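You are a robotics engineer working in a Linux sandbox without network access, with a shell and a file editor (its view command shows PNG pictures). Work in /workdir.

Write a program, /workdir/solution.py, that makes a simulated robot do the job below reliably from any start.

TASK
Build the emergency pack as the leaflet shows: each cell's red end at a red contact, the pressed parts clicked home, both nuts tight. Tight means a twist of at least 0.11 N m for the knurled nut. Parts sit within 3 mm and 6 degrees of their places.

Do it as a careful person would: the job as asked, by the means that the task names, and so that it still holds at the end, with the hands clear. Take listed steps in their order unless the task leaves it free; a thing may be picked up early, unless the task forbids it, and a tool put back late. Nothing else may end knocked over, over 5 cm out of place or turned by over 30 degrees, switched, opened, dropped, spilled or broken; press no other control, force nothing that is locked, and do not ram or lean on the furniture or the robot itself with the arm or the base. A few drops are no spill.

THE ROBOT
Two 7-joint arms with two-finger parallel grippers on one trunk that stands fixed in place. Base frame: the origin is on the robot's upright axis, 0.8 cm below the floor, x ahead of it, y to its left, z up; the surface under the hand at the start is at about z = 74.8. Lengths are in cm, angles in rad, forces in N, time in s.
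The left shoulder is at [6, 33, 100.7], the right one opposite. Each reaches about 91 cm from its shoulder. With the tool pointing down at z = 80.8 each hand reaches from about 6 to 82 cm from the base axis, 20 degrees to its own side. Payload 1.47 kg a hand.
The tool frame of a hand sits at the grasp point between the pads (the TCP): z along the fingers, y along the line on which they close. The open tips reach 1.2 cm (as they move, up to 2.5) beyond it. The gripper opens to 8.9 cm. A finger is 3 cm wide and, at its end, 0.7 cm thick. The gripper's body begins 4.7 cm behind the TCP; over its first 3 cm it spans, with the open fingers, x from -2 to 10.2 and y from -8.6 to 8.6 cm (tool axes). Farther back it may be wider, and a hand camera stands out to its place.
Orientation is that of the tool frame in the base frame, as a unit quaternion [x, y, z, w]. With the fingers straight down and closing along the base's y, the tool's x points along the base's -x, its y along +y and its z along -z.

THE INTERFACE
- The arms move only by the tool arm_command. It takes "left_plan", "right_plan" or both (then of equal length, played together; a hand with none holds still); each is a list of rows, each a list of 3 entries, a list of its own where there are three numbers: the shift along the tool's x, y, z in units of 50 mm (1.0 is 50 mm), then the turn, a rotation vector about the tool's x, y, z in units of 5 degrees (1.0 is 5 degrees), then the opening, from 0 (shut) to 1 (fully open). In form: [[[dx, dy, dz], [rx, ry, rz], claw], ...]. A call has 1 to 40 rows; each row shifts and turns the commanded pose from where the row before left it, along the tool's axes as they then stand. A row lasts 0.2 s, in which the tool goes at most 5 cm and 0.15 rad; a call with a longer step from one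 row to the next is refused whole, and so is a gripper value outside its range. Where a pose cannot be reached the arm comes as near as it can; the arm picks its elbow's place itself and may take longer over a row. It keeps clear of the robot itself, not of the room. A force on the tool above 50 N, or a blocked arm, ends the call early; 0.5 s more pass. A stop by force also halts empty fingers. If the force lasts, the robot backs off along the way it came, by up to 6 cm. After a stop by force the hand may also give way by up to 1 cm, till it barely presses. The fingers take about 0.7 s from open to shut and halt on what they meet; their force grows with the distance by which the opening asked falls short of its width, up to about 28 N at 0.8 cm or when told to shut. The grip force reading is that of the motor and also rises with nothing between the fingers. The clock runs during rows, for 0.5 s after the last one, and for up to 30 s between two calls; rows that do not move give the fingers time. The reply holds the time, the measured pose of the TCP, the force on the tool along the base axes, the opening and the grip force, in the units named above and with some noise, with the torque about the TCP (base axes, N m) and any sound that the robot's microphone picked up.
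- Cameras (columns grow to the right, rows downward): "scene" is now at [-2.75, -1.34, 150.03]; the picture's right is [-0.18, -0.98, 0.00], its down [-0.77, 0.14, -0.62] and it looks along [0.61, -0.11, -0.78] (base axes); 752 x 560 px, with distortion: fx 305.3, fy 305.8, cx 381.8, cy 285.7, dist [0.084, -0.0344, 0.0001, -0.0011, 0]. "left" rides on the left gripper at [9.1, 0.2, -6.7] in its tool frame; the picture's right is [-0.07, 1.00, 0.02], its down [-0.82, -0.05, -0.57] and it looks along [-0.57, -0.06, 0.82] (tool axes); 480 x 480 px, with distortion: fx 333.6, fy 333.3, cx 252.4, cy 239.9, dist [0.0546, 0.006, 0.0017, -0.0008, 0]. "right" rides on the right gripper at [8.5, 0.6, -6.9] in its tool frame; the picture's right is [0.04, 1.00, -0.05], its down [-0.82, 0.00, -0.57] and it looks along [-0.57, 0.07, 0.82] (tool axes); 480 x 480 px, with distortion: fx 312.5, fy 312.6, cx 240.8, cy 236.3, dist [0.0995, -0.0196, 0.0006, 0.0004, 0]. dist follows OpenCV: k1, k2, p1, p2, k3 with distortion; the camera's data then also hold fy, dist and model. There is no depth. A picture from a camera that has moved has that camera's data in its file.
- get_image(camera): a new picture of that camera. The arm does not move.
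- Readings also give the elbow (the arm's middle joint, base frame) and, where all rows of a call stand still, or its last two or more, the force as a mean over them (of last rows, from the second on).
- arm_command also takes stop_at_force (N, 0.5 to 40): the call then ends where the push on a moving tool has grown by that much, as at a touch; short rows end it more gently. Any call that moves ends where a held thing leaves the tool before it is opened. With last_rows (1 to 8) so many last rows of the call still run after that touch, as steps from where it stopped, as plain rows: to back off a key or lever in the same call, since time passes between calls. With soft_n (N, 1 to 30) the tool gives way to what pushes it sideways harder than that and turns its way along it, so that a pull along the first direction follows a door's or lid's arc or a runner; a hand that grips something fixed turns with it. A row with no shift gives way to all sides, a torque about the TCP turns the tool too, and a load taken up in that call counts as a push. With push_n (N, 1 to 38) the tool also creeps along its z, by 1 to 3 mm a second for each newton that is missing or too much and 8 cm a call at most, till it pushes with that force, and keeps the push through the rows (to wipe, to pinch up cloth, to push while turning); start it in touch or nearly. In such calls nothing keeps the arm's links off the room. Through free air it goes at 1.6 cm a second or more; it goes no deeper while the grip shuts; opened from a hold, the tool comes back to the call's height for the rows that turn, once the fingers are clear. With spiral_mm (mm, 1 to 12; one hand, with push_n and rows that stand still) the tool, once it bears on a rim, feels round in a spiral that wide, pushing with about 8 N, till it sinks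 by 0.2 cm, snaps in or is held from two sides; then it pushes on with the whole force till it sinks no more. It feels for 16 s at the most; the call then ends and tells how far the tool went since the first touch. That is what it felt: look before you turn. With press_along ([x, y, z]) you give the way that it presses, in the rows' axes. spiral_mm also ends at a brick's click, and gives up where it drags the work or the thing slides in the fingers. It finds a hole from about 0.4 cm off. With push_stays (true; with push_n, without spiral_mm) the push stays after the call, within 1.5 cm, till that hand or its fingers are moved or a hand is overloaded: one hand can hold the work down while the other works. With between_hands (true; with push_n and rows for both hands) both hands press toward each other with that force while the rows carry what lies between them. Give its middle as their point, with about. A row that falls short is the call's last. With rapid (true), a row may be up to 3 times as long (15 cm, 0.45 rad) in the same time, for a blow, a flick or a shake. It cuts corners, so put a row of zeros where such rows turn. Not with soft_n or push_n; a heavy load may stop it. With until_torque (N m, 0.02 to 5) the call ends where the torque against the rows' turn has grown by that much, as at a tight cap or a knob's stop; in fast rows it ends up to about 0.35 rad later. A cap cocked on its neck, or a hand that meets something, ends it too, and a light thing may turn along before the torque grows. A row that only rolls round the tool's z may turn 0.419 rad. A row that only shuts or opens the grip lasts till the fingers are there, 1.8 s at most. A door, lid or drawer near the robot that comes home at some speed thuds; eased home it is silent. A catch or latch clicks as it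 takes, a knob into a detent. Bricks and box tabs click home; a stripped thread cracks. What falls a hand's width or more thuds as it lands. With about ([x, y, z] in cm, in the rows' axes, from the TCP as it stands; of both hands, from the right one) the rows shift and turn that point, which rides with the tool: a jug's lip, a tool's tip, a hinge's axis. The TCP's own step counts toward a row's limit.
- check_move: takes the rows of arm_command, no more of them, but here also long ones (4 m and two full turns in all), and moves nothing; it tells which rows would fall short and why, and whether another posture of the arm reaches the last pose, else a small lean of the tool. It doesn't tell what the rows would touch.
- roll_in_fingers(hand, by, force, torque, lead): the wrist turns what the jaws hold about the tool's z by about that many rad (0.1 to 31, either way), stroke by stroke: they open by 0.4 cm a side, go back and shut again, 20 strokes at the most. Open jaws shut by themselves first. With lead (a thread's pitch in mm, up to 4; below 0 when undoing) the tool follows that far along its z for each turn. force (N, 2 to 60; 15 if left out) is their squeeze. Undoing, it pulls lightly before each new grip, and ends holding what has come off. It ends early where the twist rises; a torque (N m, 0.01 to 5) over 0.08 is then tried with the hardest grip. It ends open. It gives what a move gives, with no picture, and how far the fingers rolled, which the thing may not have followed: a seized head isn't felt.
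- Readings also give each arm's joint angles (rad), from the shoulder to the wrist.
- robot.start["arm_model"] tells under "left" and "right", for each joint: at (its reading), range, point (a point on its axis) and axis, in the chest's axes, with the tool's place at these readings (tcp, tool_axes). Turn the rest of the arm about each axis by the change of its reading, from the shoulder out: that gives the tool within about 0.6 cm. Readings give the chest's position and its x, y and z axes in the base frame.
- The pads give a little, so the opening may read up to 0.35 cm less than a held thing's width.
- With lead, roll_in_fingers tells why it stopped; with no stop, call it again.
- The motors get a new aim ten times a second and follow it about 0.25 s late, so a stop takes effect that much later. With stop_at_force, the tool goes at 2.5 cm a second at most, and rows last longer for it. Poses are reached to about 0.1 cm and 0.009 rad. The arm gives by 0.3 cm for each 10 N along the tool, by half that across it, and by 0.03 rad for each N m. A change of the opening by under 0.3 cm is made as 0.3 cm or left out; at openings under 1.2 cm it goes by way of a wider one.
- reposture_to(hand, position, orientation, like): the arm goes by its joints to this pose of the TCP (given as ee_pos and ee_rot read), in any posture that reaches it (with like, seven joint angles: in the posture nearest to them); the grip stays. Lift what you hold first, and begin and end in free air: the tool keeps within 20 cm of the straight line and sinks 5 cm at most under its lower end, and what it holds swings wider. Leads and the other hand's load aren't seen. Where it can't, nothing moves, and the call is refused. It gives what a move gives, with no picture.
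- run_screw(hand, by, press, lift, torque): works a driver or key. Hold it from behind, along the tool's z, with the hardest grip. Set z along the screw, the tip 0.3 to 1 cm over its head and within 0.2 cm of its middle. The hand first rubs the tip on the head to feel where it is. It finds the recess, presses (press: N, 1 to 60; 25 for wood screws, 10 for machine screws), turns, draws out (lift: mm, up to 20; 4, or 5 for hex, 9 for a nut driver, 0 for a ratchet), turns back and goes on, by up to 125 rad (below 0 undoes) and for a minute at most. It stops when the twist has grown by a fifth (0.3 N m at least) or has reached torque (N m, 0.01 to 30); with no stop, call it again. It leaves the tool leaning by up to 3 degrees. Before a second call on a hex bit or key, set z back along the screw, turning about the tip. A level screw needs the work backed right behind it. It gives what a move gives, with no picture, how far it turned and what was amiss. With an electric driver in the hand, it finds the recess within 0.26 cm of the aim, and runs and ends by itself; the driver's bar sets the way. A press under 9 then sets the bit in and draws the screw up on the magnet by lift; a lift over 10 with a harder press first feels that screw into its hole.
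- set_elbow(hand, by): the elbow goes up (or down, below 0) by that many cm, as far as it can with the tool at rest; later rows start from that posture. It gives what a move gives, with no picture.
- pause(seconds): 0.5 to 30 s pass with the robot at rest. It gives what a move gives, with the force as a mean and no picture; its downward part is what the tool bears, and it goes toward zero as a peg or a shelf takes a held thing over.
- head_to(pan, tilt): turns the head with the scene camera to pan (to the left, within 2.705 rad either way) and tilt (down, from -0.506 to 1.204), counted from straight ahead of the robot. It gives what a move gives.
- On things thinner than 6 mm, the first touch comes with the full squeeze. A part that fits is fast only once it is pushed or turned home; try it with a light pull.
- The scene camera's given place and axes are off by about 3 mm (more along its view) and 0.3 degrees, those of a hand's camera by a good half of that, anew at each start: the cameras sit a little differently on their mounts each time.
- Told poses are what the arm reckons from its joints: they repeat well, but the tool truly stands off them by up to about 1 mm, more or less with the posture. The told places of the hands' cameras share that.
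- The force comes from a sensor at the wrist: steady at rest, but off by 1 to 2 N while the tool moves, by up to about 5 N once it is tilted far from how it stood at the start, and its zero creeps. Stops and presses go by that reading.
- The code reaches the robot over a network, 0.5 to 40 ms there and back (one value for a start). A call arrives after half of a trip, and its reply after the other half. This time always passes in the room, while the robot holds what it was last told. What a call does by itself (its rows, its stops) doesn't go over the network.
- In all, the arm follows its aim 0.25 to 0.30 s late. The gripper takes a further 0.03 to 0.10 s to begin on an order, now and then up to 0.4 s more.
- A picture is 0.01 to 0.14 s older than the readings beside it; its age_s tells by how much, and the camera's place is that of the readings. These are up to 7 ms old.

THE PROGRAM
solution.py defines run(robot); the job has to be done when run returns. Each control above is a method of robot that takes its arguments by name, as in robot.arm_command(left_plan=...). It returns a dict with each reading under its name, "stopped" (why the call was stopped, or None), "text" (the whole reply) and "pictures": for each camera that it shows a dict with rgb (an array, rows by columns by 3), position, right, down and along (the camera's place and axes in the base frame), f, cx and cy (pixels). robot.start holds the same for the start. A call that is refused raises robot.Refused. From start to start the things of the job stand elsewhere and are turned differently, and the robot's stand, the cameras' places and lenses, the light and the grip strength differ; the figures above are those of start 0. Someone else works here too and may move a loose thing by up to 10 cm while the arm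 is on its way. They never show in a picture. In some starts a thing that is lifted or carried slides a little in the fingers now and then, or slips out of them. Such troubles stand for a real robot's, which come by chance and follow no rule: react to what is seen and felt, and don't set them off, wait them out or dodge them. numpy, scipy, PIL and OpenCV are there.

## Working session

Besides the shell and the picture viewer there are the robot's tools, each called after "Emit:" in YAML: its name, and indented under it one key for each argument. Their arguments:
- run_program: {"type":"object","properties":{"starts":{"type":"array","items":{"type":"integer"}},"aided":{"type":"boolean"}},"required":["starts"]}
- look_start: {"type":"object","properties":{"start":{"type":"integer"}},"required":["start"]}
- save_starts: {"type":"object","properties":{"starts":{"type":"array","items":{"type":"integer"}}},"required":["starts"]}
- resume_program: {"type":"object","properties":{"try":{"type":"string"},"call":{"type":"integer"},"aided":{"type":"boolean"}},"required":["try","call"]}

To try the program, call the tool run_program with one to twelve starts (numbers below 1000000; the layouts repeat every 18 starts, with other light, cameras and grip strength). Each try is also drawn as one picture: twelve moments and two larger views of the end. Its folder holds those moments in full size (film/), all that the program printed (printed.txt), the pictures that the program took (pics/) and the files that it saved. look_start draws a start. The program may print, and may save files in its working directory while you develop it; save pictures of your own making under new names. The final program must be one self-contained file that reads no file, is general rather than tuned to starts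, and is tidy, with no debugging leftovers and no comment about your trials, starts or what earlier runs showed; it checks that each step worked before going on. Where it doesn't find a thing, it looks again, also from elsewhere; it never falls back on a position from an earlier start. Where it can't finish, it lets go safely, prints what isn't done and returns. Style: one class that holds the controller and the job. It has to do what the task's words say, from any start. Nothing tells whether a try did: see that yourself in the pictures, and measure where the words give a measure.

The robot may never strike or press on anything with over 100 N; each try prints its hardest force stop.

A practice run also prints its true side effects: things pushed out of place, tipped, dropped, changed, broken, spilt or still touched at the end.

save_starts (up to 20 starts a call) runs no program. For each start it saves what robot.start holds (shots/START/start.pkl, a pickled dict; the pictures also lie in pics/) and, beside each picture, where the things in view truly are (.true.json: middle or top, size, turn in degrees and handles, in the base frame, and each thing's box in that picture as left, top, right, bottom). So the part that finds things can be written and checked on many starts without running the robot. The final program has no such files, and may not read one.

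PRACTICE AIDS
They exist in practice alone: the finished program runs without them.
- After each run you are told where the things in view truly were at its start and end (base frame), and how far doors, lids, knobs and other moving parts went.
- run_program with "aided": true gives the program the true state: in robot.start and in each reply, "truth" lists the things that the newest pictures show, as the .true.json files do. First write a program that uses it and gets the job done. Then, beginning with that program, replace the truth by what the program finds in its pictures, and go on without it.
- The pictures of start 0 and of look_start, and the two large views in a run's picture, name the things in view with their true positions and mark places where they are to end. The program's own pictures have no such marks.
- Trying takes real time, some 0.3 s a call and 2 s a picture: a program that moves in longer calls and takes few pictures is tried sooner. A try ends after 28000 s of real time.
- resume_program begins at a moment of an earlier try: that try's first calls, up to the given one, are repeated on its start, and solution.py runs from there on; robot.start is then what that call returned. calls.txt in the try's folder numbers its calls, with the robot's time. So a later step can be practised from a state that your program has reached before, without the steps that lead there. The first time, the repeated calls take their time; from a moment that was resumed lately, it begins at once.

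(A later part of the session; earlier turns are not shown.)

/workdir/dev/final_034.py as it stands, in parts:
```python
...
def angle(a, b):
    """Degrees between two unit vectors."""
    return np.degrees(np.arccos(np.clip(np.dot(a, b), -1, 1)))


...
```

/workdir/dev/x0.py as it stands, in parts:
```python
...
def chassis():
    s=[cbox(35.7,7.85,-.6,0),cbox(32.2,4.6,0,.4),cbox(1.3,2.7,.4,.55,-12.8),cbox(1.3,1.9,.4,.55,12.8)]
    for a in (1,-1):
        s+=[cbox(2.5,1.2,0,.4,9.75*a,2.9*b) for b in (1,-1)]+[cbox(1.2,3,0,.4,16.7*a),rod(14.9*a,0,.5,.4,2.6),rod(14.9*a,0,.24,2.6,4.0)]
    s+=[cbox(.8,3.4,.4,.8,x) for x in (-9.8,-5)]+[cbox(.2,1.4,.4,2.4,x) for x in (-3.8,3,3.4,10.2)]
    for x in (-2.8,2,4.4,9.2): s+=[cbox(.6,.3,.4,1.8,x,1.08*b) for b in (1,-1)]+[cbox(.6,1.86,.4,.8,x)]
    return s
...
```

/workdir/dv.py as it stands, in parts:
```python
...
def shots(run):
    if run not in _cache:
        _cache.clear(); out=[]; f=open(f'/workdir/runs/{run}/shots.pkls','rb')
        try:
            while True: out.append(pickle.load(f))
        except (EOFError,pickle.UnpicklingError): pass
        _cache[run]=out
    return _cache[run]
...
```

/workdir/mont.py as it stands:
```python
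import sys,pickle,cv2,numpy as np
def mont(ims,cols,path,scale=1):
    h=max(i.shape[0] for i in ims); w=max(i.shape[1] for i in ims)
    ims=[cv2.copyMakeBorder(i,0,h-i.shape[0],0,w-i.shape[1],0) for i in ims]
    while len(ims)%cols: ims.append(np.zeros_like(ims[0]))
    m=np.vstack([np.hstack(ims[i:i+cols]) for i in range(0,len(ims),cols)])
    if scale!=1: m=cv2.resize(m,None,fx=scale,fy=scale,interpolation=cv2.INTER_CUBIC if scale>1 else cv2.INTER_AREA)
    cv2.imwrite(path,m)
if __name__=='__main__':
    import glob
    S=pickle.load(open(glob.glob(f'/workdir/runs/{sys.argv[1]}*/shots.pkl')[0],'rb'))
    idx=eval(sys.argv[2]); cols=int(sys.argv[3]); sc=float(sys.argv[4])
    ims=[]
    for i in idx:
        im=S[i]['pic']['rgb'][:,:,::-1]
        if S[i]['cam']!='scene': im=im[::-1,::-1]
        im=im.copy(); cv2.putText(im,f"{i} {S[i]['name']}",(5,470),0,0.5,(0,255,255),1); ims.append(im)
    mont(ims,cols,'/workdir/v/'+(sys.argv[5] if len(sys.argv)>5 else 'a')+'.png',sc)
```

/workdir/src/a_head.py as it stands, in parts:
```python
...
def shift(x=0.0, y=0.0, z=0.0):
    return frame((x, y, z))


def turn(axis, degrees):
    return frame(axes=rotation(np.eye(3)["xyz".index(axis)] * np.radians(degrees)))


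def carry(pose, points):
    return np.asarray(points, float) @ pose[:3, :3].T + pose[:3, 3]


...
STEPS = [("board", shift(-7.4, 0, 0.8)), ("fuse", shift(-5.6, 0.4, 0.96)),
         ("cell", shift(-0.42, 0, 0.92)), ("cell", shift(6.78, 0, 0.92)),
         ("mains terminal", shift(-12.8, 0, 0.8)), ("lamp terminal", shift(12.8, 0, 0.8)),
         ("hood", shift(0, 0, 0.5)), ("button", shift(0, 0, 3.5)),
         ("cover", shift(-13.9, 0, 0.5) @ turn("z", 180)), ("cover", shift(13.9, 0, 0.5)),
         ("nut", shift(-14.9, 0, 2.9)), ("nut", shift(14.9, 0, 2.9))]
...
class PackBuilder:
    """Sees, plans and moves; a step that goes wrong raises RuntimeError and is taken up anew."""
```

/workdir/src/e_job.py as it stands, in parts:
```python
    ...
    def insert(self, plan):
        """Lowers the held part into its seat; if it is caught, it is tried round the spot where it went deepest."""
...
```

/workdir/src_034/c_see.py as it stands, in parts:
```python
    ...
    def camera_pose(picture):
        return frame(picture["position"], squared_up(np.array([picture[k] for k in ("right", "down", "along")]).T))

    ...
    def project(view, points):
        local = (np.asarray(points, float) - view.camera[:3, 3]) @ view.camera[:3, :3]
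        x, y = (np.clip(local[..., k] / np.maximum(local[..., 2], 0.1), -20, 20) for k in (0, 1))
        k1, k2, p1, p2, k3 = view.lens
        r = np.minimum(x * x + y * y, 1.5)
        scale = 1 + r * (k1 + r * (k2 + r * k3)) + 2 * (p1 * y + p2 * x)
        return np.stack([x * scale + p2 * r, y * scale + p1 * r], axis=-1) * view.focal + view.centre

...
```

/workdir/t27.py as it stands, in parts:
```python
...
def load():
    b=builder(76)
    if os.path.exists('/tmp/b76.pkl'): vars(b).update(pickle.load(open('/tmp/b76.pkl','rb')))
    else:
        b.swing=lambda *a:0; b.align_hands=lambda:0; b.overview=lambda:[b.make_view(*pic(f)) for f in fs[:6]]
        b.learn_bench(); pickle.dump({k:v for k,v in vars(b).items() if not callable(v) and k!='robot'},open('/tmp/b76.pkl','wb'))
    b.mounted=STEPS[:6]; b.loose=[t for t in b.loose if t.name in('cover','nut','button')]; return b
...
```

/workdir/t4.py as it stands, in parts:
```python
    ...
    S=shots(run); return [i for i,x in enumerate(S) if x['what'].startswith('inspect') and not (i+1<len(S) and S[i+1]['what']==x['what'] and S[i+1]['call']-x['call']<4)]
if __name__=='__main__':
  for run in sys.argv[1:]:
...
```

```bash
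cd /workdir && cat > /tmp/m.py <<'EOF'
import numpy as np
# start: chassis(x,y,z,yaw), covers, hood, button, nuts
R={88:((59.9,9.2,75.8,-85),[(58.5,23.0,75.5,96),(61.2,-4.7,75.5,-85)],(59.9,9.2,76.1,-85),(59.9,9.2,77.9),[(58.5,24.0,77.8),(61.2,-5.7,77.8)]),
89:((63.5,.7,76.3,-83),[(65.1,-13.1,76.0,-83),(61.8,14.5,76.0,97)],(63.5,.7,76.6,-83),(63.5,.7,78.4),[(61.7,15.5,78.3),(65.2,-14.1,78.3)]),
90:((58.8,-6.9,75.8,-91),[(58.6,-20.9,75.5,-94),(59.0,7.0,75.5,89)],(58.8,-6.9,76.1,89),(58.8,-6.9,77.9),[(58.6,-21.8,77.8),(59.0,8.0,77.8)]),
91:((62.9,4.0,77.5,-95),[(64.0,17.9,77.2,85),(61.6,-9.9,77.2,-94)],(62.8,4.0,77.9,-95),(62.8,4.0,79.6),[(64.1,18.9,79.5),(61.5,-10.8,79.5)]),
92:((61.4,9.7,77.1,-91),[(61.3,-4.2,76.8,-91),(61.5,23.6,76.8,90)],(61.4,9.7,77.4,-91),(61.4,9.7,79.2),[(61.5,24.6,79.1),(61.2,-5.2,79.1)]),
93:((67.3,11.7,76.3,-84),[(68.6,-2.1,76.0,-84),(66.0,25.6,76.0,95)],(67.3,11.8,76.6,-85),(67.3,11.8,78.4),[(65.9,26.6,78.3),(68.7,-3.1,78.3)]),
94:((60.7,-1.7,76.6,-90),[(60.8,-15.6,76.3,-89),(60.6,12.2,76.3,90)],(60.7,-1.7,77.0,90),(60.7,-1.7,78.7),[(60.6,13.2,78.6),(60.8,-16.6,78.6)]),
95:((62.2,-4.4,77.5,-95),[(63.4,9.5,77.2,85),(61.0,-18.2,77.2,-95)],(62.2,-4.3,77.9,-95),(62.2,-4.3,79.7),[(63.5,10.5,79.5),(60.8,-19.2,79.5)]),
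96:((63.3,4.9,77.4,-87),[(64.1,-9.0,77.1,-87),(62.5,18.8,77.1,93)],(63.3,4.9,77.8,-87),(63.3,4.9,79.5),[(62.4,19.8,79.4),(64.1,-10.0,79.4)]),
97:((60.6,-2.0,75.9,-88),[(59.9,11.9,75.6,93),(61.3,-16.0,75.6,-90)],(60.6,-2.0,76.3,93),(60.6,-2.0,78.1),[(59.9,12.8,77.9),(61.3,-16.9,77.9)]),
98:((64.2,-2.7,76.7,-92),[(64.7,11.2,76.4,88),(63.6,-16.6,76.4,-92)],(64.1,-2.7,77.1,-92),(64.1,-2.7,78.8),[(64.7,12.2,78.7),(63.6,-17.6,78.7)]),
99:((64.2,10.5,76.6,-90),[(64.3,-3.5,76.3,-94),(64.1,24.3,76.3,90)],(64.1,10.5,77.0,90),(64.1,10.5,78.8),[(64.2,-4.4,78.6),(64.1,25.4,78.6)])}
for s,(c,cov,h,b,n) in R.items():
    u=np.array([np.cos(np.radians(c[3])),np.sin(np.radians(c[3])),0]); e=lambda p,x,z:min(np.linalg.norm(np.subtract(p[:3],c[:3])-k*x*u-(0,0,z)) for k in(1,-1))
    print(s,'worst mm %.1f'%(10*max([e(p,13.9,-.3) for p in cov]+[e(h,0,.35),e(b,0,2.1)]+[e(p,14.9,2.0) for p in n])),'worst deg',max(abs((p[3]-c[3]+90)%180-90) for p in cov+[h]))
EOF
python3 /tmp/m.py; ls runs/034_start96/pics | head -4; ls runs/034_start96/pics | wc -l; grep -n "roll_in" runs/034_start96/calls.txt | cut -c1-330; grep -c snap runs/034_start*/calls.txt | tr '\n' ' '
cat > /tmp/c.py <<'EOF'
import sys; sys.path.insert(0,'/workdir')
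from dv import *
import os
out=[]
for run in sorted(os.listdir('runs')):
    if run[:3] not in('017','020','021','033') : continue
    S=shots(run); r={}
    for x in S:
        k=len(x['state']['mounted'])
        if x['what'] in('check cover','check nut'):
            T=x['state']['chassis']@STEPS[k][1]; ts=[t for t in x['truth'] if t['name']=='end cover' and norm(t['centre'][:2]-T[:2,3])<2]
            if ts: r[k]=round((ts[0]['yaw']-np.degrees(np.arctan2(T[1,0],T[0,0]))+90)%180-90)
    out+=[(r.get(8),r.get(10)),(r.get(9),r.get(11))]
print(out[::2]); print(out[1::2])
EOF
python3 /tmp/c.py
```

```text
88 worst mm 1.9 worst deg 1
89 worst mm 1.2 worst deg 0
90 worst mm 1.1 worst deg 3
91 worst mm 1.2 worst deg 1
92 worst mm 1.6 worst deg 1
93 worst mm 1.8 worst deg 1
94 worst mm 1.0 worst deg 1
95 worst mm 1.4 worst deg 0
96 worst mm 1.2 worst deg 0
97 worst mm 2.4 worst deg 2
98 worst mm 1.2 worst deg 0
99 worst mm 1.4 worst deg 4
000_left.json
000_left.png
000_right.json
000_right.png
286
794:794 1253.9 s roll_in_fingers
795:795 1314.1 s roll_in_fingers
796:796 1335.9 s roll_in_fingers
830:830 1445.7 s roll_in_fingers
831:831 1505.5 s roll_in_fingers
832:832 1529.1 s roll_in_fingers
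runs/034_start88/calls.txt:0 runs/034_start89/calls.txt:0 runs/034_start90/calls.txt:0 runs/034_start91/calls.txt:0 runs/034_start92/calls.txt:0 runs/034_start93/calls.txt:0 runs/034_start94/calls.txt:0 runs/034_start95/calls.txt:0 runs/034_start96/calls.txt:0 runs/034_start97/calls.txt:0 runs/034_start98/calls.txt:0 runs/034_start99/calls.txt:0 [(0, 1), (None, None), (None, None), (None, None), (0, 1), (0, 0), (0, 0), (0, 0), (0, -1), (0, 1), (1, 1), (None, None), (0, 0), (1, 0), (0, 0), (0, 0), (-1, 0), (0, 0), (0, 0), (0, 0), (-1, -1), (0, 0), (0, 0), (0, 0), (None, None), (None, None), (0, 1), (0, 0), (None, None), (0, 0), (0, 0), (None, None), (0, None), (None, None), (0, 0), (None, None), (1, 1), (0, 0), (1, 1), (0, None), (-1, -1), (-1, 0)]
[(0, 0), (None, None), (None, None), (None, None), (0, 0), (0, 0), (0, 0), (0, 0), (0, 1), (0, 0), (0, 0), (None, None), (0, 0), (0, 0), (0, 0), (1, 0), (-1, -1), (0, 0), (0, 0), (0, 0), (0, 1), (0, 1), (0, 0), (0, 0), (None, None), (None, None), (0, -1), (0, 0), (None, None), (0, 1), (0, 0), (None, None), (None, None), (None, None), (0, 1), (None, None), (1, 2), (0, 0), (0, 0), (None, None), (0, -1), (-1, 0)]
```

View /workdir/runs/034_start96/film.png

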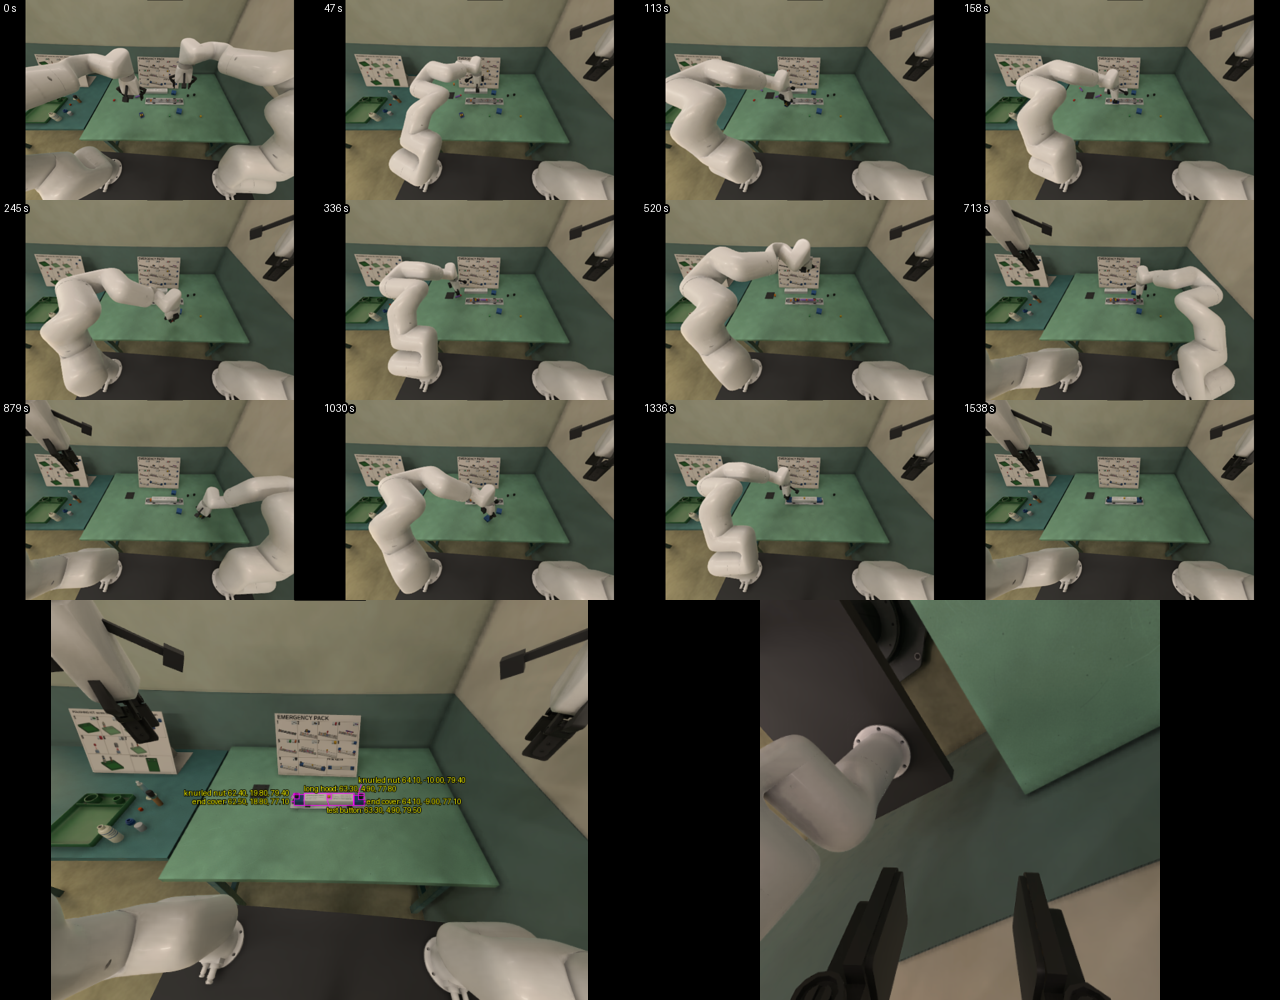

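```bash
cd /workdir && cat runs/034_start99/pics/$(ls runs/034_start99/pics | tail -2 | head -1) | head -c 600; echo; ls runs/034_start99/pics/*.png | tail -3; cat > t37.py <<'EOF'
# rectified top views of the pack from the program's own pictures
from dv import *
import os
CH={88:(59.9,9.2,75.8,-85),89:(63.5,.7,76.3,-83.2),90:(58.8,-6.9,75.8,-90.7),91:(62.8,4.0,77.5,-95),92:(61.4,9.7,77.1,-90.6),93:(67.3,11.7,76.3,-84.5),94:(60.7,-1.7,76.6,-89.6),95:(62.2,-4.4,77.5,-95.2),96:(63.3,4.9,77.4,-86.8),97:(60.6,-2.0,75.9,-87.4),98:(64.2,-2.7,76.7,-92.1),99:(64.15,10.5,76.6,-89.8)}
def views(run):
    for f in sorted(glob.glob(f'runs/{run}/pics/*.json')):
        j=json.load(open(f))
        if 'scene' in f: continue
        yield Record(file=f[:-5]+'.png',camera=PackBuilder.camera_pose(j),focal=np.array([j['f'],j['fy']]),centre=np.array([j['cx'],j['cy']]),lens=np.array(j['dist'],float))
def chassis(s): c=CH[s]; return shift(c[0],c[1],c[2]-2)@turn('z',c[3])
def rect(V,T,z,xr,yr,n):
    X,Y=np.meshgrid(np.arange(*xr,1/n),np.arange(yr[1],yr[0],-1/n)); u=PackBuilder.project(V,carry(T,np.stack([X,Y,X*0+z],-1))).astype(np.float32)
    return cv2.remap(cv2.imread(V.file),u[...,0],u[...,1],cv2.INTER_CUBIC)
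if __name__=='__main__':
    ims=[]
    for s in (99,90,97):
        T=chassis(s); vs=[V for V in views(f'034_start{s}') if norm(V.camera[:3,3]-carry(T,(14,0,3)))<19][-6:]
        for V in vs:
            im=rect(V,T,2.9,(10,17.5),(-3.75,3.75),36); im=(255*(im/255)**.7).astype(np.uint8); cv2.putText(im,f'{s} '+V.file.split('/')[-1],(3,12),0,.4,(0,255,255)); ims.append(im)
    mont(ims,6,'v/a.png',1)
EOF
python3 t37.py
```

```text
{"position": [69.25, -11.45, 92.65], "right": [-0.7579, -0.6524, -0.0057], "down": [-0.5755, 0.6643, 0.4769], "along": [-0.3073, 0.3648, -0.8789], "f": 327.5, "cx": 236.1, "cy": 236.5, "fy": 327.7, "dist": [0.0401, 0.003, -0.0005, -0.0001, 0], "model": "radial", "age_s": 0.027}
runs/034_start99/pics/719_right.png
runs/034_start99/pics/721_right.png
runs/034_start99/pics/734_right.png
```

View /workdir/v/a.png

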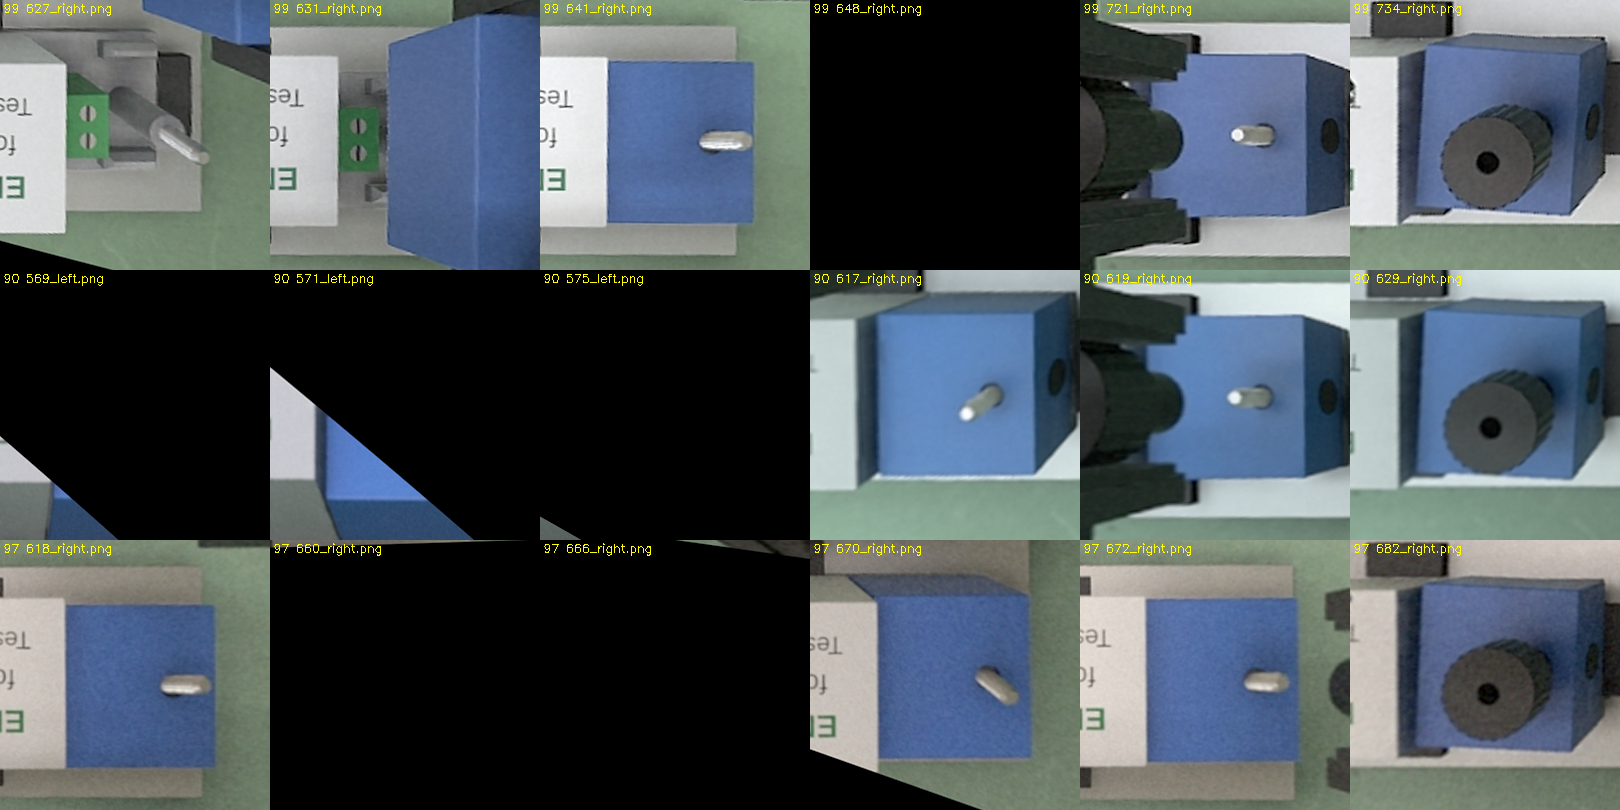

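```bash
cd /workdir && cmp solution.py dev/final_034.py && for s in 99 90 97 98 88; do grep -B1 "roll_in" runs/034_start$s/calls.txt | tail -4 | tr '\n' ';'; echo; done; cat > solution.py <<'EOF'
def run(robot):
    def show(r):
        print([l for l in r['text'].split('\n') if l and not l.startswith(('left_','right_ee','right_j','right_el','chest','head pan','truth'))])
        t=robot.get_image(camera='right')['truth']
        print([(x['name'],x['centre'],x['yaw']) for x in t if x['name'] in('end cover','knurled nut','long hood') and x['centre'][1]<12])
    for tq in (.17,.17,.22,.3):
        show(robot.roll_in_fingers(hand='right',by=25,force=30,torque=tq,lead=.8))
EOF
```

```text
669 1161.4 s arm_command;670 1222.1 s roll_in_fingers;671 1282.2 s roll_in_fingers;672 1317.3 s roll_in_fingers;
568 958.6 s arm_command;569 1018.8 s roll_in_fingers;570 1087.9 s roll_in_fingers;571 1111.1 s roll_in_fingers;
--;621 1055.9 s arm_command;622 1118.8 s roll_in_fingers;623 1195.7 s roll_in_fingers;
638 1094.4 s arm_command;639 1157.5 s roll_in_fingers;640 1216.9 s roll_in_fingers;641 1240.6 s roll_in_fingers;
563 993.1 s arm_command;564 1053.5 s roll_in_fingers;565 1114.0 s roll_in_fingers;566 1147.6 s roll_in_fingers;
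```

Emit:
resume_program:
  try: "034_start99"
  call: 671
  aided: true

```text
start 99: the program ran to its end; ended at 1353 s after 8 calls; force stops 0; side effects: none; picture: runs/035_start99/film.png
truly, at the start (base frame, cm): end cover middle [76.6, -26.6, 75.2], turned -83.0 degrees; end cover middle [48.4, 28.6, 75.2], turned 77.0 degrees; charger board middle [48.0, 0.8, 74.9], turned 145.0 degrees; plug-in fuse middle [77.7, -9.5, 74.5], turned 51.0 degrees; battery cell middle [48.9, 38.7, 74.9], turned 153.0 degrees; battery cell middle [70.4, 58.8, 75.0], turned -172.0 degrees; mains terminal middle [69.2, -11.6, 74.8], turned -29.0 degrees; lamp terminal middle [78.0, 16.4, 74.8], turned 68.0 degrees; long hood middle [47.6, 9.5, 75.9], turned 38.0 degrees; test button middle [53.7, 33.0, 74.6], turned -81.0 degrees; knurled nut middle [55.5, -22.1, 75.1], turned -163.0 degrees; knurled nut middle [69.4, -21.8, 75.1], turned -179.0 degrees; pack chassis middle [64.2, 10.5, 76.6], turned -90.0 degrees
truly, at the end (base frame, cm): end cover middle [64.3, -3.5, 76.3], turned -93.0 degrees; end cover middle [64.1, 24.3, 76.3], turned 90.0 degrees; charger board middle [64.1, 17.9, 76.3], turned -90.0 degrees; battery cell middle [64.2, 3.7, 76.4], turned -90.0 degrees; battery cell middle [64.2, 10.9, 76.4], turned -90.0 degrees; mains terminal middle [64.1, 23.3, 76.2], turned 90.0 degrees; lamp terminal middle [64.2, -2.3, 76.2], turned 90.0 degrees; long hood middle [64.2, 10.5, 77.0], turned 90.0 degrees; test button middle [64.2, 10.5, 78.8], turned -123.0 degrees; knurled nut middle [64.2, -4.4, 78.6], turned 154.0 degrees; knurled nut middle [64.1, 25.4, 78.6], turned -152.0 degrees; pack chassis middle [64.2, 10.5, 76.6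], turned -90.0 degrees; leaflet middle [93.8, 3.1, 87.3], turned -85.0 degrees
['t: 1317.3', 'right_wrist_force: [0.0, 0.5, 0.5]', 'right_mean force: [0.06, 0.41, 0.45]', 'right_moment: [-0.09, -0.02, 0.0]', 'right_gripper_width: 3.32', 'right_finger_force: 0.0', 'fingers rolled: 5.55', 'strokes: 4', 'stopped: the twist at the wrist rose to the torque asked for']
[('end cover', [64.3, -3.5, 76.3], -94.0), ('long hood', [64.1, 10.5, 77.0], 90.0), ('knurled nut', [64.2, -4.4, 78.6], 171.0)]
['t: 1329.0', 'right_wrist_force: [0.0, 0.4, 0.6]', 'right_mean force: [0.17, 0.43, 0.55]', 'right_moment: [-0.08, -0.01, 0.01]', 'right_gripper_width: 3.4', 'right_finger_force: 0.1', 'fingers rolled: 0.017', 'strokes: 2', 'stopped: the twist at the wrist rose to the torque asked for']
[('end cover', [64.3, -3.5, 76.3], -94.0), ('long hood', [64.1, 10.5, 77.0], 90.0), ('knurled nut', [64.2, -4.4, 78.6], 162.0)]
['t: 1340.8', 'right_wrist_force: [-0.1, 0.4, 0.5]', 'right_mean force: [0.02, 0.49, 0.46]', 'right_moment: [-0.08, -0.02, 0.0]', 'right_gripper_width: 3.28', 'right_finger_force: 0.0', 'fingers rolled: 0.017', 'strokes: 2', 'stopped: the twist at the wrist rose to the torque asked for']
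[('end cover', [64.2, -3.5, 76.3], -94.0), ('long hood', [64.1, 10.5, 77.0], 90.0), ('knurled nut', [64.2, -4.4, 78.6], 158.0)]
['t: 1352.7', 'right_wrist_force: [-0.3, 0.3, 0.5]', 'right_mean force: [0.05, 0.32, 0.45]', 'right_moment: [-0.06, -0.05, 0.0]', 'right_gripper_width: 3.28', 'right_finger_force: 0.1', 'fingers rolled: 0.017', 'strokes: 2', 'stopped: the twist at the wrist rose to the torque asked for']
[('end cover', [64.3, -3.5, 76.3], -93.0), ('long hood', [64.2, 10.5, 77.0], 90.0), ('knurled nut', [64.2, -4.4, 78.6], 154.0)]
```

```bash
cd /workdir; cat > solution.py <<'EOF'
def run(robot):
    def yaw(): return [x['yaw'] for x in sorted(robot.get_image(camera='right')['truth'],key=lambda x:x['centre'][1]) if x['name']=='knurled nut'][0]
    def go(d,c=0): return robot.arm_command(right_plan=[[[0,0,0],[0,0,d/5],c]]+[[[0,0,0],[0,0,0],c]]*2)
    y=yaw(); z=go(0,.37)['right_moment'][2]; go(0); out=[]
    for k in range(16):
        r=go(1.5); out.append((round(z-r['right_moment'][2],2),int((y-yaw()+180)%360-180)))
        if abs(out[-1][0])>.3: break
    print(out)
EOF
cp solution.py dev/nutprobe.py
```

```text
(no output)
```

Emit:
resume_program:
  try: "034_start99"
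  call: 672
  aided: true

```text
start 99: the program ran to its end; ended at 1340 s after 35 calls; force stops 0; side effects: ep nut0 is still touched; picture: runs/036_start99/film.png
truly, at the start (base frame, cm): end cover middle [76.6, -26.6, 75.2], turned -83.0 degrees; end cover middle [48.4, 28.6, 75.2], turned 77.0 degrees; charger board middle [48.0, 0.8, 74.9], turned 145.0 degrees; plug-in fuse middle [77.7, -9.5, 74.5], turned 51.0 degrees; battery cell middle [48.9, 38.7, 74.9], turned 153.0 degrees; battery cell middle [70.4, 58.8, 75.0], turned -172.0 degrees; mains terminal middle [69.2, -11.6, 74.8], turned -29.0 degrees; lamp terminal middle [78.0, 16.4, 74.8], turned 68.0 degrees; long hood middle [47.6, 9.5, 75.9], turned 38.0 degrees; test button middle [53.7, 33.0, 74.6], turned -81.0 degrees; knurled nut middle [55.5, -22.1, 75.1], turned -163.0 degrees; knurled nut middle [69.4, -21.8, 75.1], turned -179.0 degrees; pack chassis middle [64.2, 10.5, 76.6], turned -90.0 degrees
truly, at the end (base frame, cm): end cover middle [64.2, -3.5, 76.3], turned -94.0 degrees; end cover middle [64.3, 24.3, 76.3], turned 90.0 degrees; long hood middle [64.2, 10.5, 77.0], turned 90.0 degrees; test button middle [64.2, 10.5, 78.8], turned -123.0 degrees; knurled nut middle [64.1, -4.4, 78.6], turned 157.0 degrees; knurled nut middle [64.2, 25.4, 78.6], turned -153.0 degrees; pack chassis middle [64.2, 10.5, 76.6], turned -90.0 degrees; leaflet middle [93.8, 3.1, 87.3], turned -85.0 degrees
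[(-0.13, 1), (-0.26, 3), (-0.14, 4), (-0.21, 6), (-0.2, 7), (-0.25, 8), (-0.24, 10), (-0.2, 11), (-0.23, 12), (-0.16, 12), (-0.2, 13), (-0.24, 13), (-0.23, 13), (-0.23, 14), (-0.19, 14), (-0.16, 14)]
```

```bash
cd /workdir && cat > solution.py <<'EOF'
def run(robot):
    def yaw(): return [x['yaw'] for x in sorted(robot.get_image(camera='right')['truth'],key=lambda x:x['centre'][1]) if x['name']=='knurled nut'][0]
    def go(d,c=0): return robot.arm_command(right_plan=[[[0,0,0],[0,0,d/5],c]])
    def m(c=0): return sum(go(0,c)['right_moment'][2] for _ in range(12))/12
    y=yaw(); z=m(.37); go(0); out=[round(m()-z,3)]
    for k in range(5):
        go(1); out.append((round(m()-z,3),int((y-yaw()+180)%360-180)))
    go(0,.4); print(out)
EOF
cp solution.py dev/nutprobe.py
```

```text
(no output)
```

Emit:
resume_program:
  try: "034_start99"
  call: 672
  aided: true

```text
start 99: the program ran to its end; ended at 1390 s after 97 calls; force stops 0; side effects: none; picture: runs/037_start99/film.png
truly, at the start (base frame, cm): end cover middle [76.6, -26.6, 75.2], turned -83.0 degrees; end cover middle [48.4, 28.6, 75.2], turned 77.0 degrees; charger board middle [48.0, 0.8, 74.9], turned 145.0 degrees; plug-in fuse middle [77.7, -9.5, 74.5], turned 51.0 degrees; battery cell middle [48.9, 38.7, 74.9], turned 153.0 degrees; battery cell middle [70.4, 58.8, 75.0], turned -172.0 degrees; mains terminal middle [69.2, -11.6, 74.8], turned -29.0 degrees; lamp terminal middle [78.0, 16.4, 74.8], turned 68.0 degrees; long hood middle [47.6, 9.5, 75.9], turned 38.0 degrees; test button middle [53.7, 33.0, 74.6], turned -81.0 degrees; knurled nut middle [55.5, -22.1, 75.1], turned -163.0 degrees; knurled nut middle [69.4, -21.8, 75.1], turned -179.0 degrees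; pack chassis middle [64.2, 10.5, 76.6], turned -90.0 degrees
truly, at the end (base frame, cm): end cover middle [64.2, -3.5, 76.3], turned -94.0 degrees; end cover middle [64.3, 24.3, 76.3], turned 90.0 degrees; long hood middle [64.2, 10.5, 77.0], turned 90.0 degrees; test button middle [64.2, 10.5, 78.8], turned -123.0 degrees; knurled nut middle [64.2, -4.4, 78.6], turned 166.0 degrees; knurled nut middle [64.2, 25.4, 78.6], turned -152.0 degrees; pack chassis middle [64.2, 10.5, 76.6], turned -90.0 degrees; leaflet middle [93.8, 3.1, 87.3], turned -85.0 degrees
[0.032, (0.051, 1), (0.098, 2), (0.079, 3), (0.098, 4), (0.094, 5)]
```

Emit:
resume_program:
  try: "034_start97"
  call: 623
  aided: true

```text
start 97: the program ran to its end; ended at 1266 s after 97 calls; force stops 0; side effects: none; picture: runs/038_start97/film.png
truly, at the start (base frame, cm): end cover middle [56.3, 33.6, 74.5], turned -51.0 degrees; end cover middle [62.8, -36.3, 74.5], turned -118.0 degrees; charger board middle [73.2, -29.6, 74.2], turned 33.0 degrees; plug-in fuse middle [42.2, -31.0, 73.8], turned -62.0 degrees; battery cell middle [53.2, 20.6, 74.2], turned 46.0 degrees; battery cell middle [68.5, 32.9, 74.7], turned 92.0 degrees; mains terminal middle [73.6, -17.8, 74.1], turned -1.0 degrees; lamp terminal middle [43.1, 16.9, 74.1], turned 117.0 degrees; long hood middle [70.4, 9.0, 75.2], turned 93.0 degrees; test button middle [43.9, -15.5, 73.9], turned 167.0 degrees; knurled nut middle [69.5, 24.2, 74.4], turned -125.0 degrees; knurled nut middle [71.4, -9.6, 74.4], turned 55.0 degrees; pack chassis middle [60.6, -2.0, 75.9], turned -88.0 degrees
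truly, at the end (base frame, cm): end cover middle [60.0, 11.9, 75.6], turned 92.0 degrees; end cover middle [61.2, -16.0, 75.6], turned -91.0 degrees; battery cell middle [60.9, -8.8, 75.7], turned -88.0 degrees; battery cell middle [60.6, -1.6, 75.7], turned -88.0 degrees; long hood middle [60.6, -2.0, 76.3], turned 92.0 degrees; test button middle [60.6, -2.0, 78.1], turned -156.0 degrees; knurled nut middle [60.0, 12.9, 77.9], turned -145.0 degrees; knurled nut middle [61.2, -16.9, 77.9], turned 19.0 degrees; pack chassis middle [60.6, -2.0, 75.9], turned -88.0 degrees; leaflet middle [90.3, -6.6, 86.6], turned -78.0 degrees
[0.025, (0.088, 1), (0.088, 2), (0.106, 3), (0.098, 4), (0.056, 5)]
```

```bash
cd /workdir && cat > solution.py <<'EOF'
import numpy as np, json
def run(robot):
    def yaw():
        t=sorted(robot.get_image(camera='right')['truth'],key=lambda x:x['centre'][1])
        return [[x['yaw'] for x in t if x['name']==n][0] for n in('knurled nut','end cover')]
    def go(d,c=0,n=1): return robot.arm_command(right_plan=[[[0,0,0],[0,0,d/5/n],c]]*n)
    y=yaw()[0]; z=[go(0,.37)['right_moment'][2] for _ in range(20)]; print('zero',np.mean(z).round(3),np.std(z).round(3)); z=np.mean(z); go(0); out=[]
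    def step(d):
        ms=[go(d)['right_moment'][2]]+[go(0)['right_moment'][2] for _ in range(3)]; a,c=yaw()
        out.append((d,int((y-a+180)%360-180),c,[round(m-z,3) for m in ms]))
    for k in range(16): step(-5)
    for k in range(36): step(3)
    z2=[go(0,.4)['right_moment'][2] for _ in range(20)]; print('zero',np.mean(z2[2:]).round(3))
    json.dump(out,open('probe.json','w'))
EOF
cp solution.py dev/nutprobe2.py
```

```text
(no output)
```

Emit:
resume_program:
  try: "034_start99"
  call: 672
  aided: true

```text
start 99: the program ran to its end; ended at 1517 s after 302 calls; force stops 0; side effects: none; picture: runs/039_start99/film.png
truly, at the start (base frame, cm): end cover middle [76.6, -26.6, 75.2], turned -83.0 degrees; end cover middle [48.4, 28.6, 75.2], turned 77.0 degrees; charger board middle [48.0, 0.8, 74.9], turned 145.0 degrees; plug-in fuse middle [77.7, -9.5, 74.5], turned 51.0 degrees; battery cell middle [48.9, 38.7, 74.9], turned 153.0 degrees; battery cell middle [70.4, 58.8, 75.0], turned -172.0 degrees; mains terminal middle [69.2, -11.6, 74.8], turned -29.0 degrees; lamp terminal middle [78.0, 16.4, 74.8], turned 68.0 degrees; long hood middle [47.6, 9.5, 75.9], turned 38.0 degrees; test button middle [53.7, 33.0, 74.6], turned -81.0 degrees; knurled nut middle [55.5, -22.1, 75.1], turned -163.0 degrees; knurled nut middle [69.4, -21.8, 75.1], turned -179.0 degrees; pack chassis middle [64.2, 10.5, 76.6], turned -90.0 degrees
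truly, at the end (base frame, cm): end cover middle [64.2, -3.5, 76.3], turned -94.0 degrees; end cover middle [64.3, 24.3, 76.3], turned 90.0 degrees; long hood middle [64.2, 10.5, 77.0], turned 90.0 degrees; test button middle [64.2, 10.5, 78.8], turned -123.0 degrees; knurled nut middle [64.1, -4.4, 78.6], turned 144.0 degrees; knurled nut middle [64.2, 25.4, 78.6], turned -152.0 degrees; pack chassis middle [64.2, 10.5, 76.6], turned -90.0 degrees; leaflet middle [93.8, 3.1, 87.3], turned -85.0 degrees
zero 0.002 0.004
zero 0.007
```

```bash
cd /workdir && cp dev/final_034.py solution.py; python3 -c "
import json,numpy as np
for d,a,c,m in json.load(open('runs/039_start99/probe.json')): print(d,a,int(c),[int(x*1000) for x in m],int(np.mean(m)*1000))"
```

```text
-5 0 -93 [-72, -62, 38, -2] -24
-5 -3 -93 [-182, -152, -122, -92] -136
-5 -8 -94 [-172, -72, -62, 18] -72
-5 -13 -94 [-62, -42, 18, -42] -32
-5 -17 -94 [-102, -12, -12, -42] -42
-5 -23 -94 [-62, -32, -22, -32] -37
-5 -28 -94 [-12, -12, -2, 18] -2
-5 -33 -94 [-12, 8, 18, 18] 8
-5 -37 -94 [-2, 8, 8, 18] 8
-5 -43 -94 [-12, 18, 18, 18] 10
-5 -48 -94 [-2, 8, 8, 8] 5
-5 -52 -94 [-12, 18, 18, 18] 10
-5 -58 -94 [-2, 8, 8, 8] 5
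-5 -62 -94 [8, 18, 8, 18] 13
-5 -67 -94 [-2, -2, -2, -2] -2
-5 -72 -94 [-2, 18, 8, 8] 8
3 -69 -94 [8, -2, -2, -2] 0
3 -66 -94 [8, 8, 8, 18] 10
3 -64 -94 [8, -12, -12, -2] -4
3 -60 -94 [18, 8, 8, 8] 10
3 -58 -94 [8, -22, -12, -12] -9
3 -54 -94 [18, 8, 8, 8] 10
3 -52 -94 [8, -12, -12, -12] -7
3 -48 -94 [8, 8, 8, 8] 8
3 -46 -94 [-2, -22, -22, -12] -14
3 -42 -94 [18, 8, 18, 8] 13
3 -39 -94 [8, -2, -2, -2] 0
3 -36 -94 [18, 8, 8, 8] 10
3 -34 -94 [8, -12, -12, -12] -7
3 -30 -94 [18, 18, 18, -2] 12
3 -28 -94 [28, 18, -32, 38] 13
3 -24 -94 [28, 48, 38, -22] 23
3 -22 -94 [68, 38, 8, 8] 30
3 -18 -94 [108, 78, 48, 48] 70
3 -15 -94 [118, 48, 8, 38] 53
3 -13 -94 [118, 48, 68, 48] 70
3 -10 -94 [68, 58, 108, 28] 65
3 -7 -94 [208, 108, 78, 48] 110
3 -4 -94 [168, 78, 68, 48] 90
3 -1 -94 [158, 98, 88, 68] 103
3 2 -94 [268, 178, 68, 98] 153
3 5 -94 [238, 188, 68, 148] 160
3 8 -94 [228, 138, 138, 78] 145
3 11 -94 [288, 178, 108, 78] 162
3 14 -94 [328, 198, 128, 118] 193
3 16 -94 [358, 188, 208, 148] 225
3 19 -94 [418, 268, 168, 138] 248
3 21 -94 [398, 188, 108, 98] 198
3 24 -94 [408, 218, 138, 108] 218
3 26 -94 [398, 298, 188, 98] 245
3 26 -94 [348, 238, 218, 68] 217
3 27 -94 [318, 188, 118, 78] 175
```

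```bash
cd /workdir; cat > /tmp/v.py <<'EOF'
import sys; sys.path.insert(0,'/workdir')
from t37 import *
def chroma(bgr): return (bgr[...,::-1].astype(float) @ np.array([1, -0.5 + 0.866j, -0.5 - 0.866j])) / (bgr.max(-1)+1.)
ims=[]
for s in CH:
    T=chassis(s); vs=list(views(f'034_start{s}'))
    def has(V,x,z,h,w=.4):
        if (carry(inv(V.camera),carry(T,(x,0,z)))[2])<3: return False
        c=chroma(rect(V,T,z,(x-w,x+w),(-.5,.5),10)); return np.mean((abs((np.degrees(np.angle(c))-h+180)%360-180)<28)&(abs(c)>.22))>.55
    idx=[i for i,V in enumerate(vs) if has(V,-1,2.2,263) and has(V,6,2.2,263)]
    # the best whole view with both cells in
    def cover(V): return (rect(V,T,2,(-11,11),(-2.5,2.5),6).max(2)>45).mean()
    V=max((vs[i] for i in idx),key=cover); row=[rect(V,T,2,(-11,11),(-2.6,2.6),22)]
    for x in (-12.8,12.8):   # the check picture of each terminal: the last one from straight over it before the hood is on
        c=[V for i,V in enumerate(vs) if idx[0]<i<=idx[-1] and abs((p:=carry(inv(T),V.camera[:3,3]))[1])<1.6 and 7<abs(p[0]-x)<10.5 and (V.camera[:3,2]@T[:3,0])*(x-p[0])>0 and p[2]<18]
        row.append(rect(c[-1],T,2,(x-2.5,x+2.5),(-2.6,2.6),22) if c else np.zeros((len(row[0]),110,3),np.uint8))
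    im=np.hstack([row[1][:,:110],row[0],row[2][:,:110]]); im=(255*(im/255)**.75).astype(np.uint8); im[:,109:111]=im[:,-111:-109]=im[-2:]=im[:,-3:]=255; cv2.putText(im,str(s),(114,14),0,.5,(0,255,255),2); ims.append(im)
mont(ims,2,'v/a.png',1.1)
EOF
python3 /tmp/v.py
```

```text
(no output)
```

View /workdir/v/a.png

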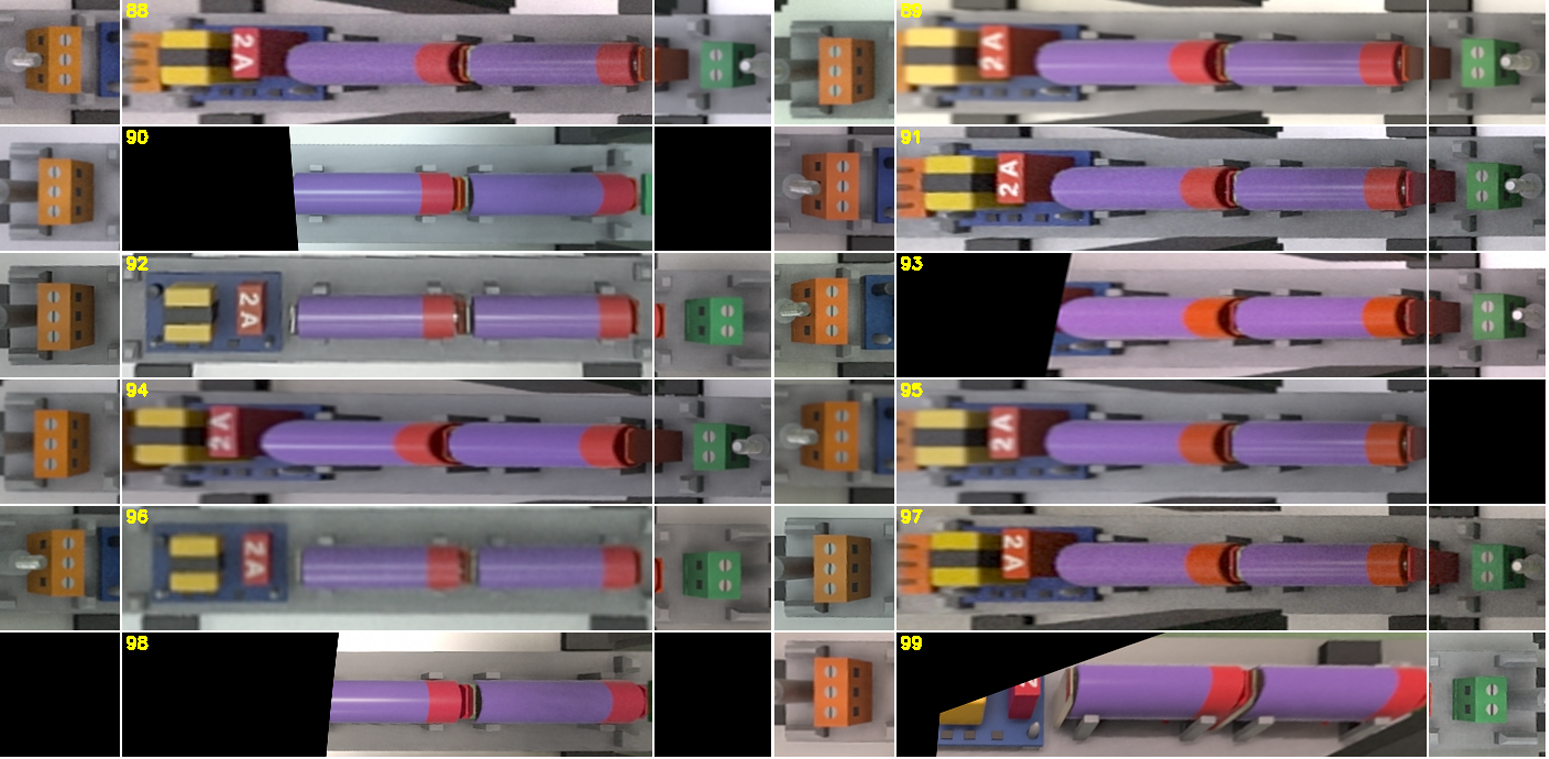

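```bash
cd /workdir; ls v | head -30; ls runs/002_start1/pics/*.png | head -20; cat > /tmp/v2.py <<'EOF'
import sys; sys.path.insert(0,'/workdir')
from t37 import *
def chroma(bgr): return (bgr[...,::-1].astype(float) @ np.array([1, -0.5 + 0.866j, -0.5 - 0.866j])) / (bgr.max(-1)+1.)
ims=[]
for s,x,name in ((90,-5.6,'fuse'),(93,-5.6,'fuse'),(98,-5.6,'fuse'),(99,-5.6,'fuse'),(90,12.8,'lamp terminal'),(95,12.8,'lamp terminal'),(98,12.8,'lamp terminal'),(98,-12.8,'mains terminal')):
    T=chassis(s); c=[]
    for V in views(f'034_start{s}'):
        p=carry(inv(T),V.camera[:3,3]); d=V.camera[:3,2]@T[:3,:3]
        if abs(p[1])<2.5 and 7.5<abs(p[0]-x)<10 and d[0]*(x-p[0])>0 and abs(d[1])<.2 and p[2]<17: c.append((V,p[2]))
    i=next((k for k in range(1,len(c)) if c[k][1]>c[k-1][1]+.5),0)
    im=rect(c[i][0],T,2,(x-4,x+4),(-3,3),36)[:216,:288]; im=(255*(im/255)**.75).astype(np.uint8); cv2.putText(im,f'{s} {name}',(3,14),0,.5,(0,255,255),1); ims.append(im)
mont(ims,4,'v/a.png',1)
EOF
python3 /tmp/v2.py
```

```text
a.png
b.png
col.pkl
m0.jpg
m1.jpg
m2.jpg
runs/002_start1/pics/000_left.png
runs/002_start1/pics/000_right.png
runs/002_start1/pics/000_scene.png
```

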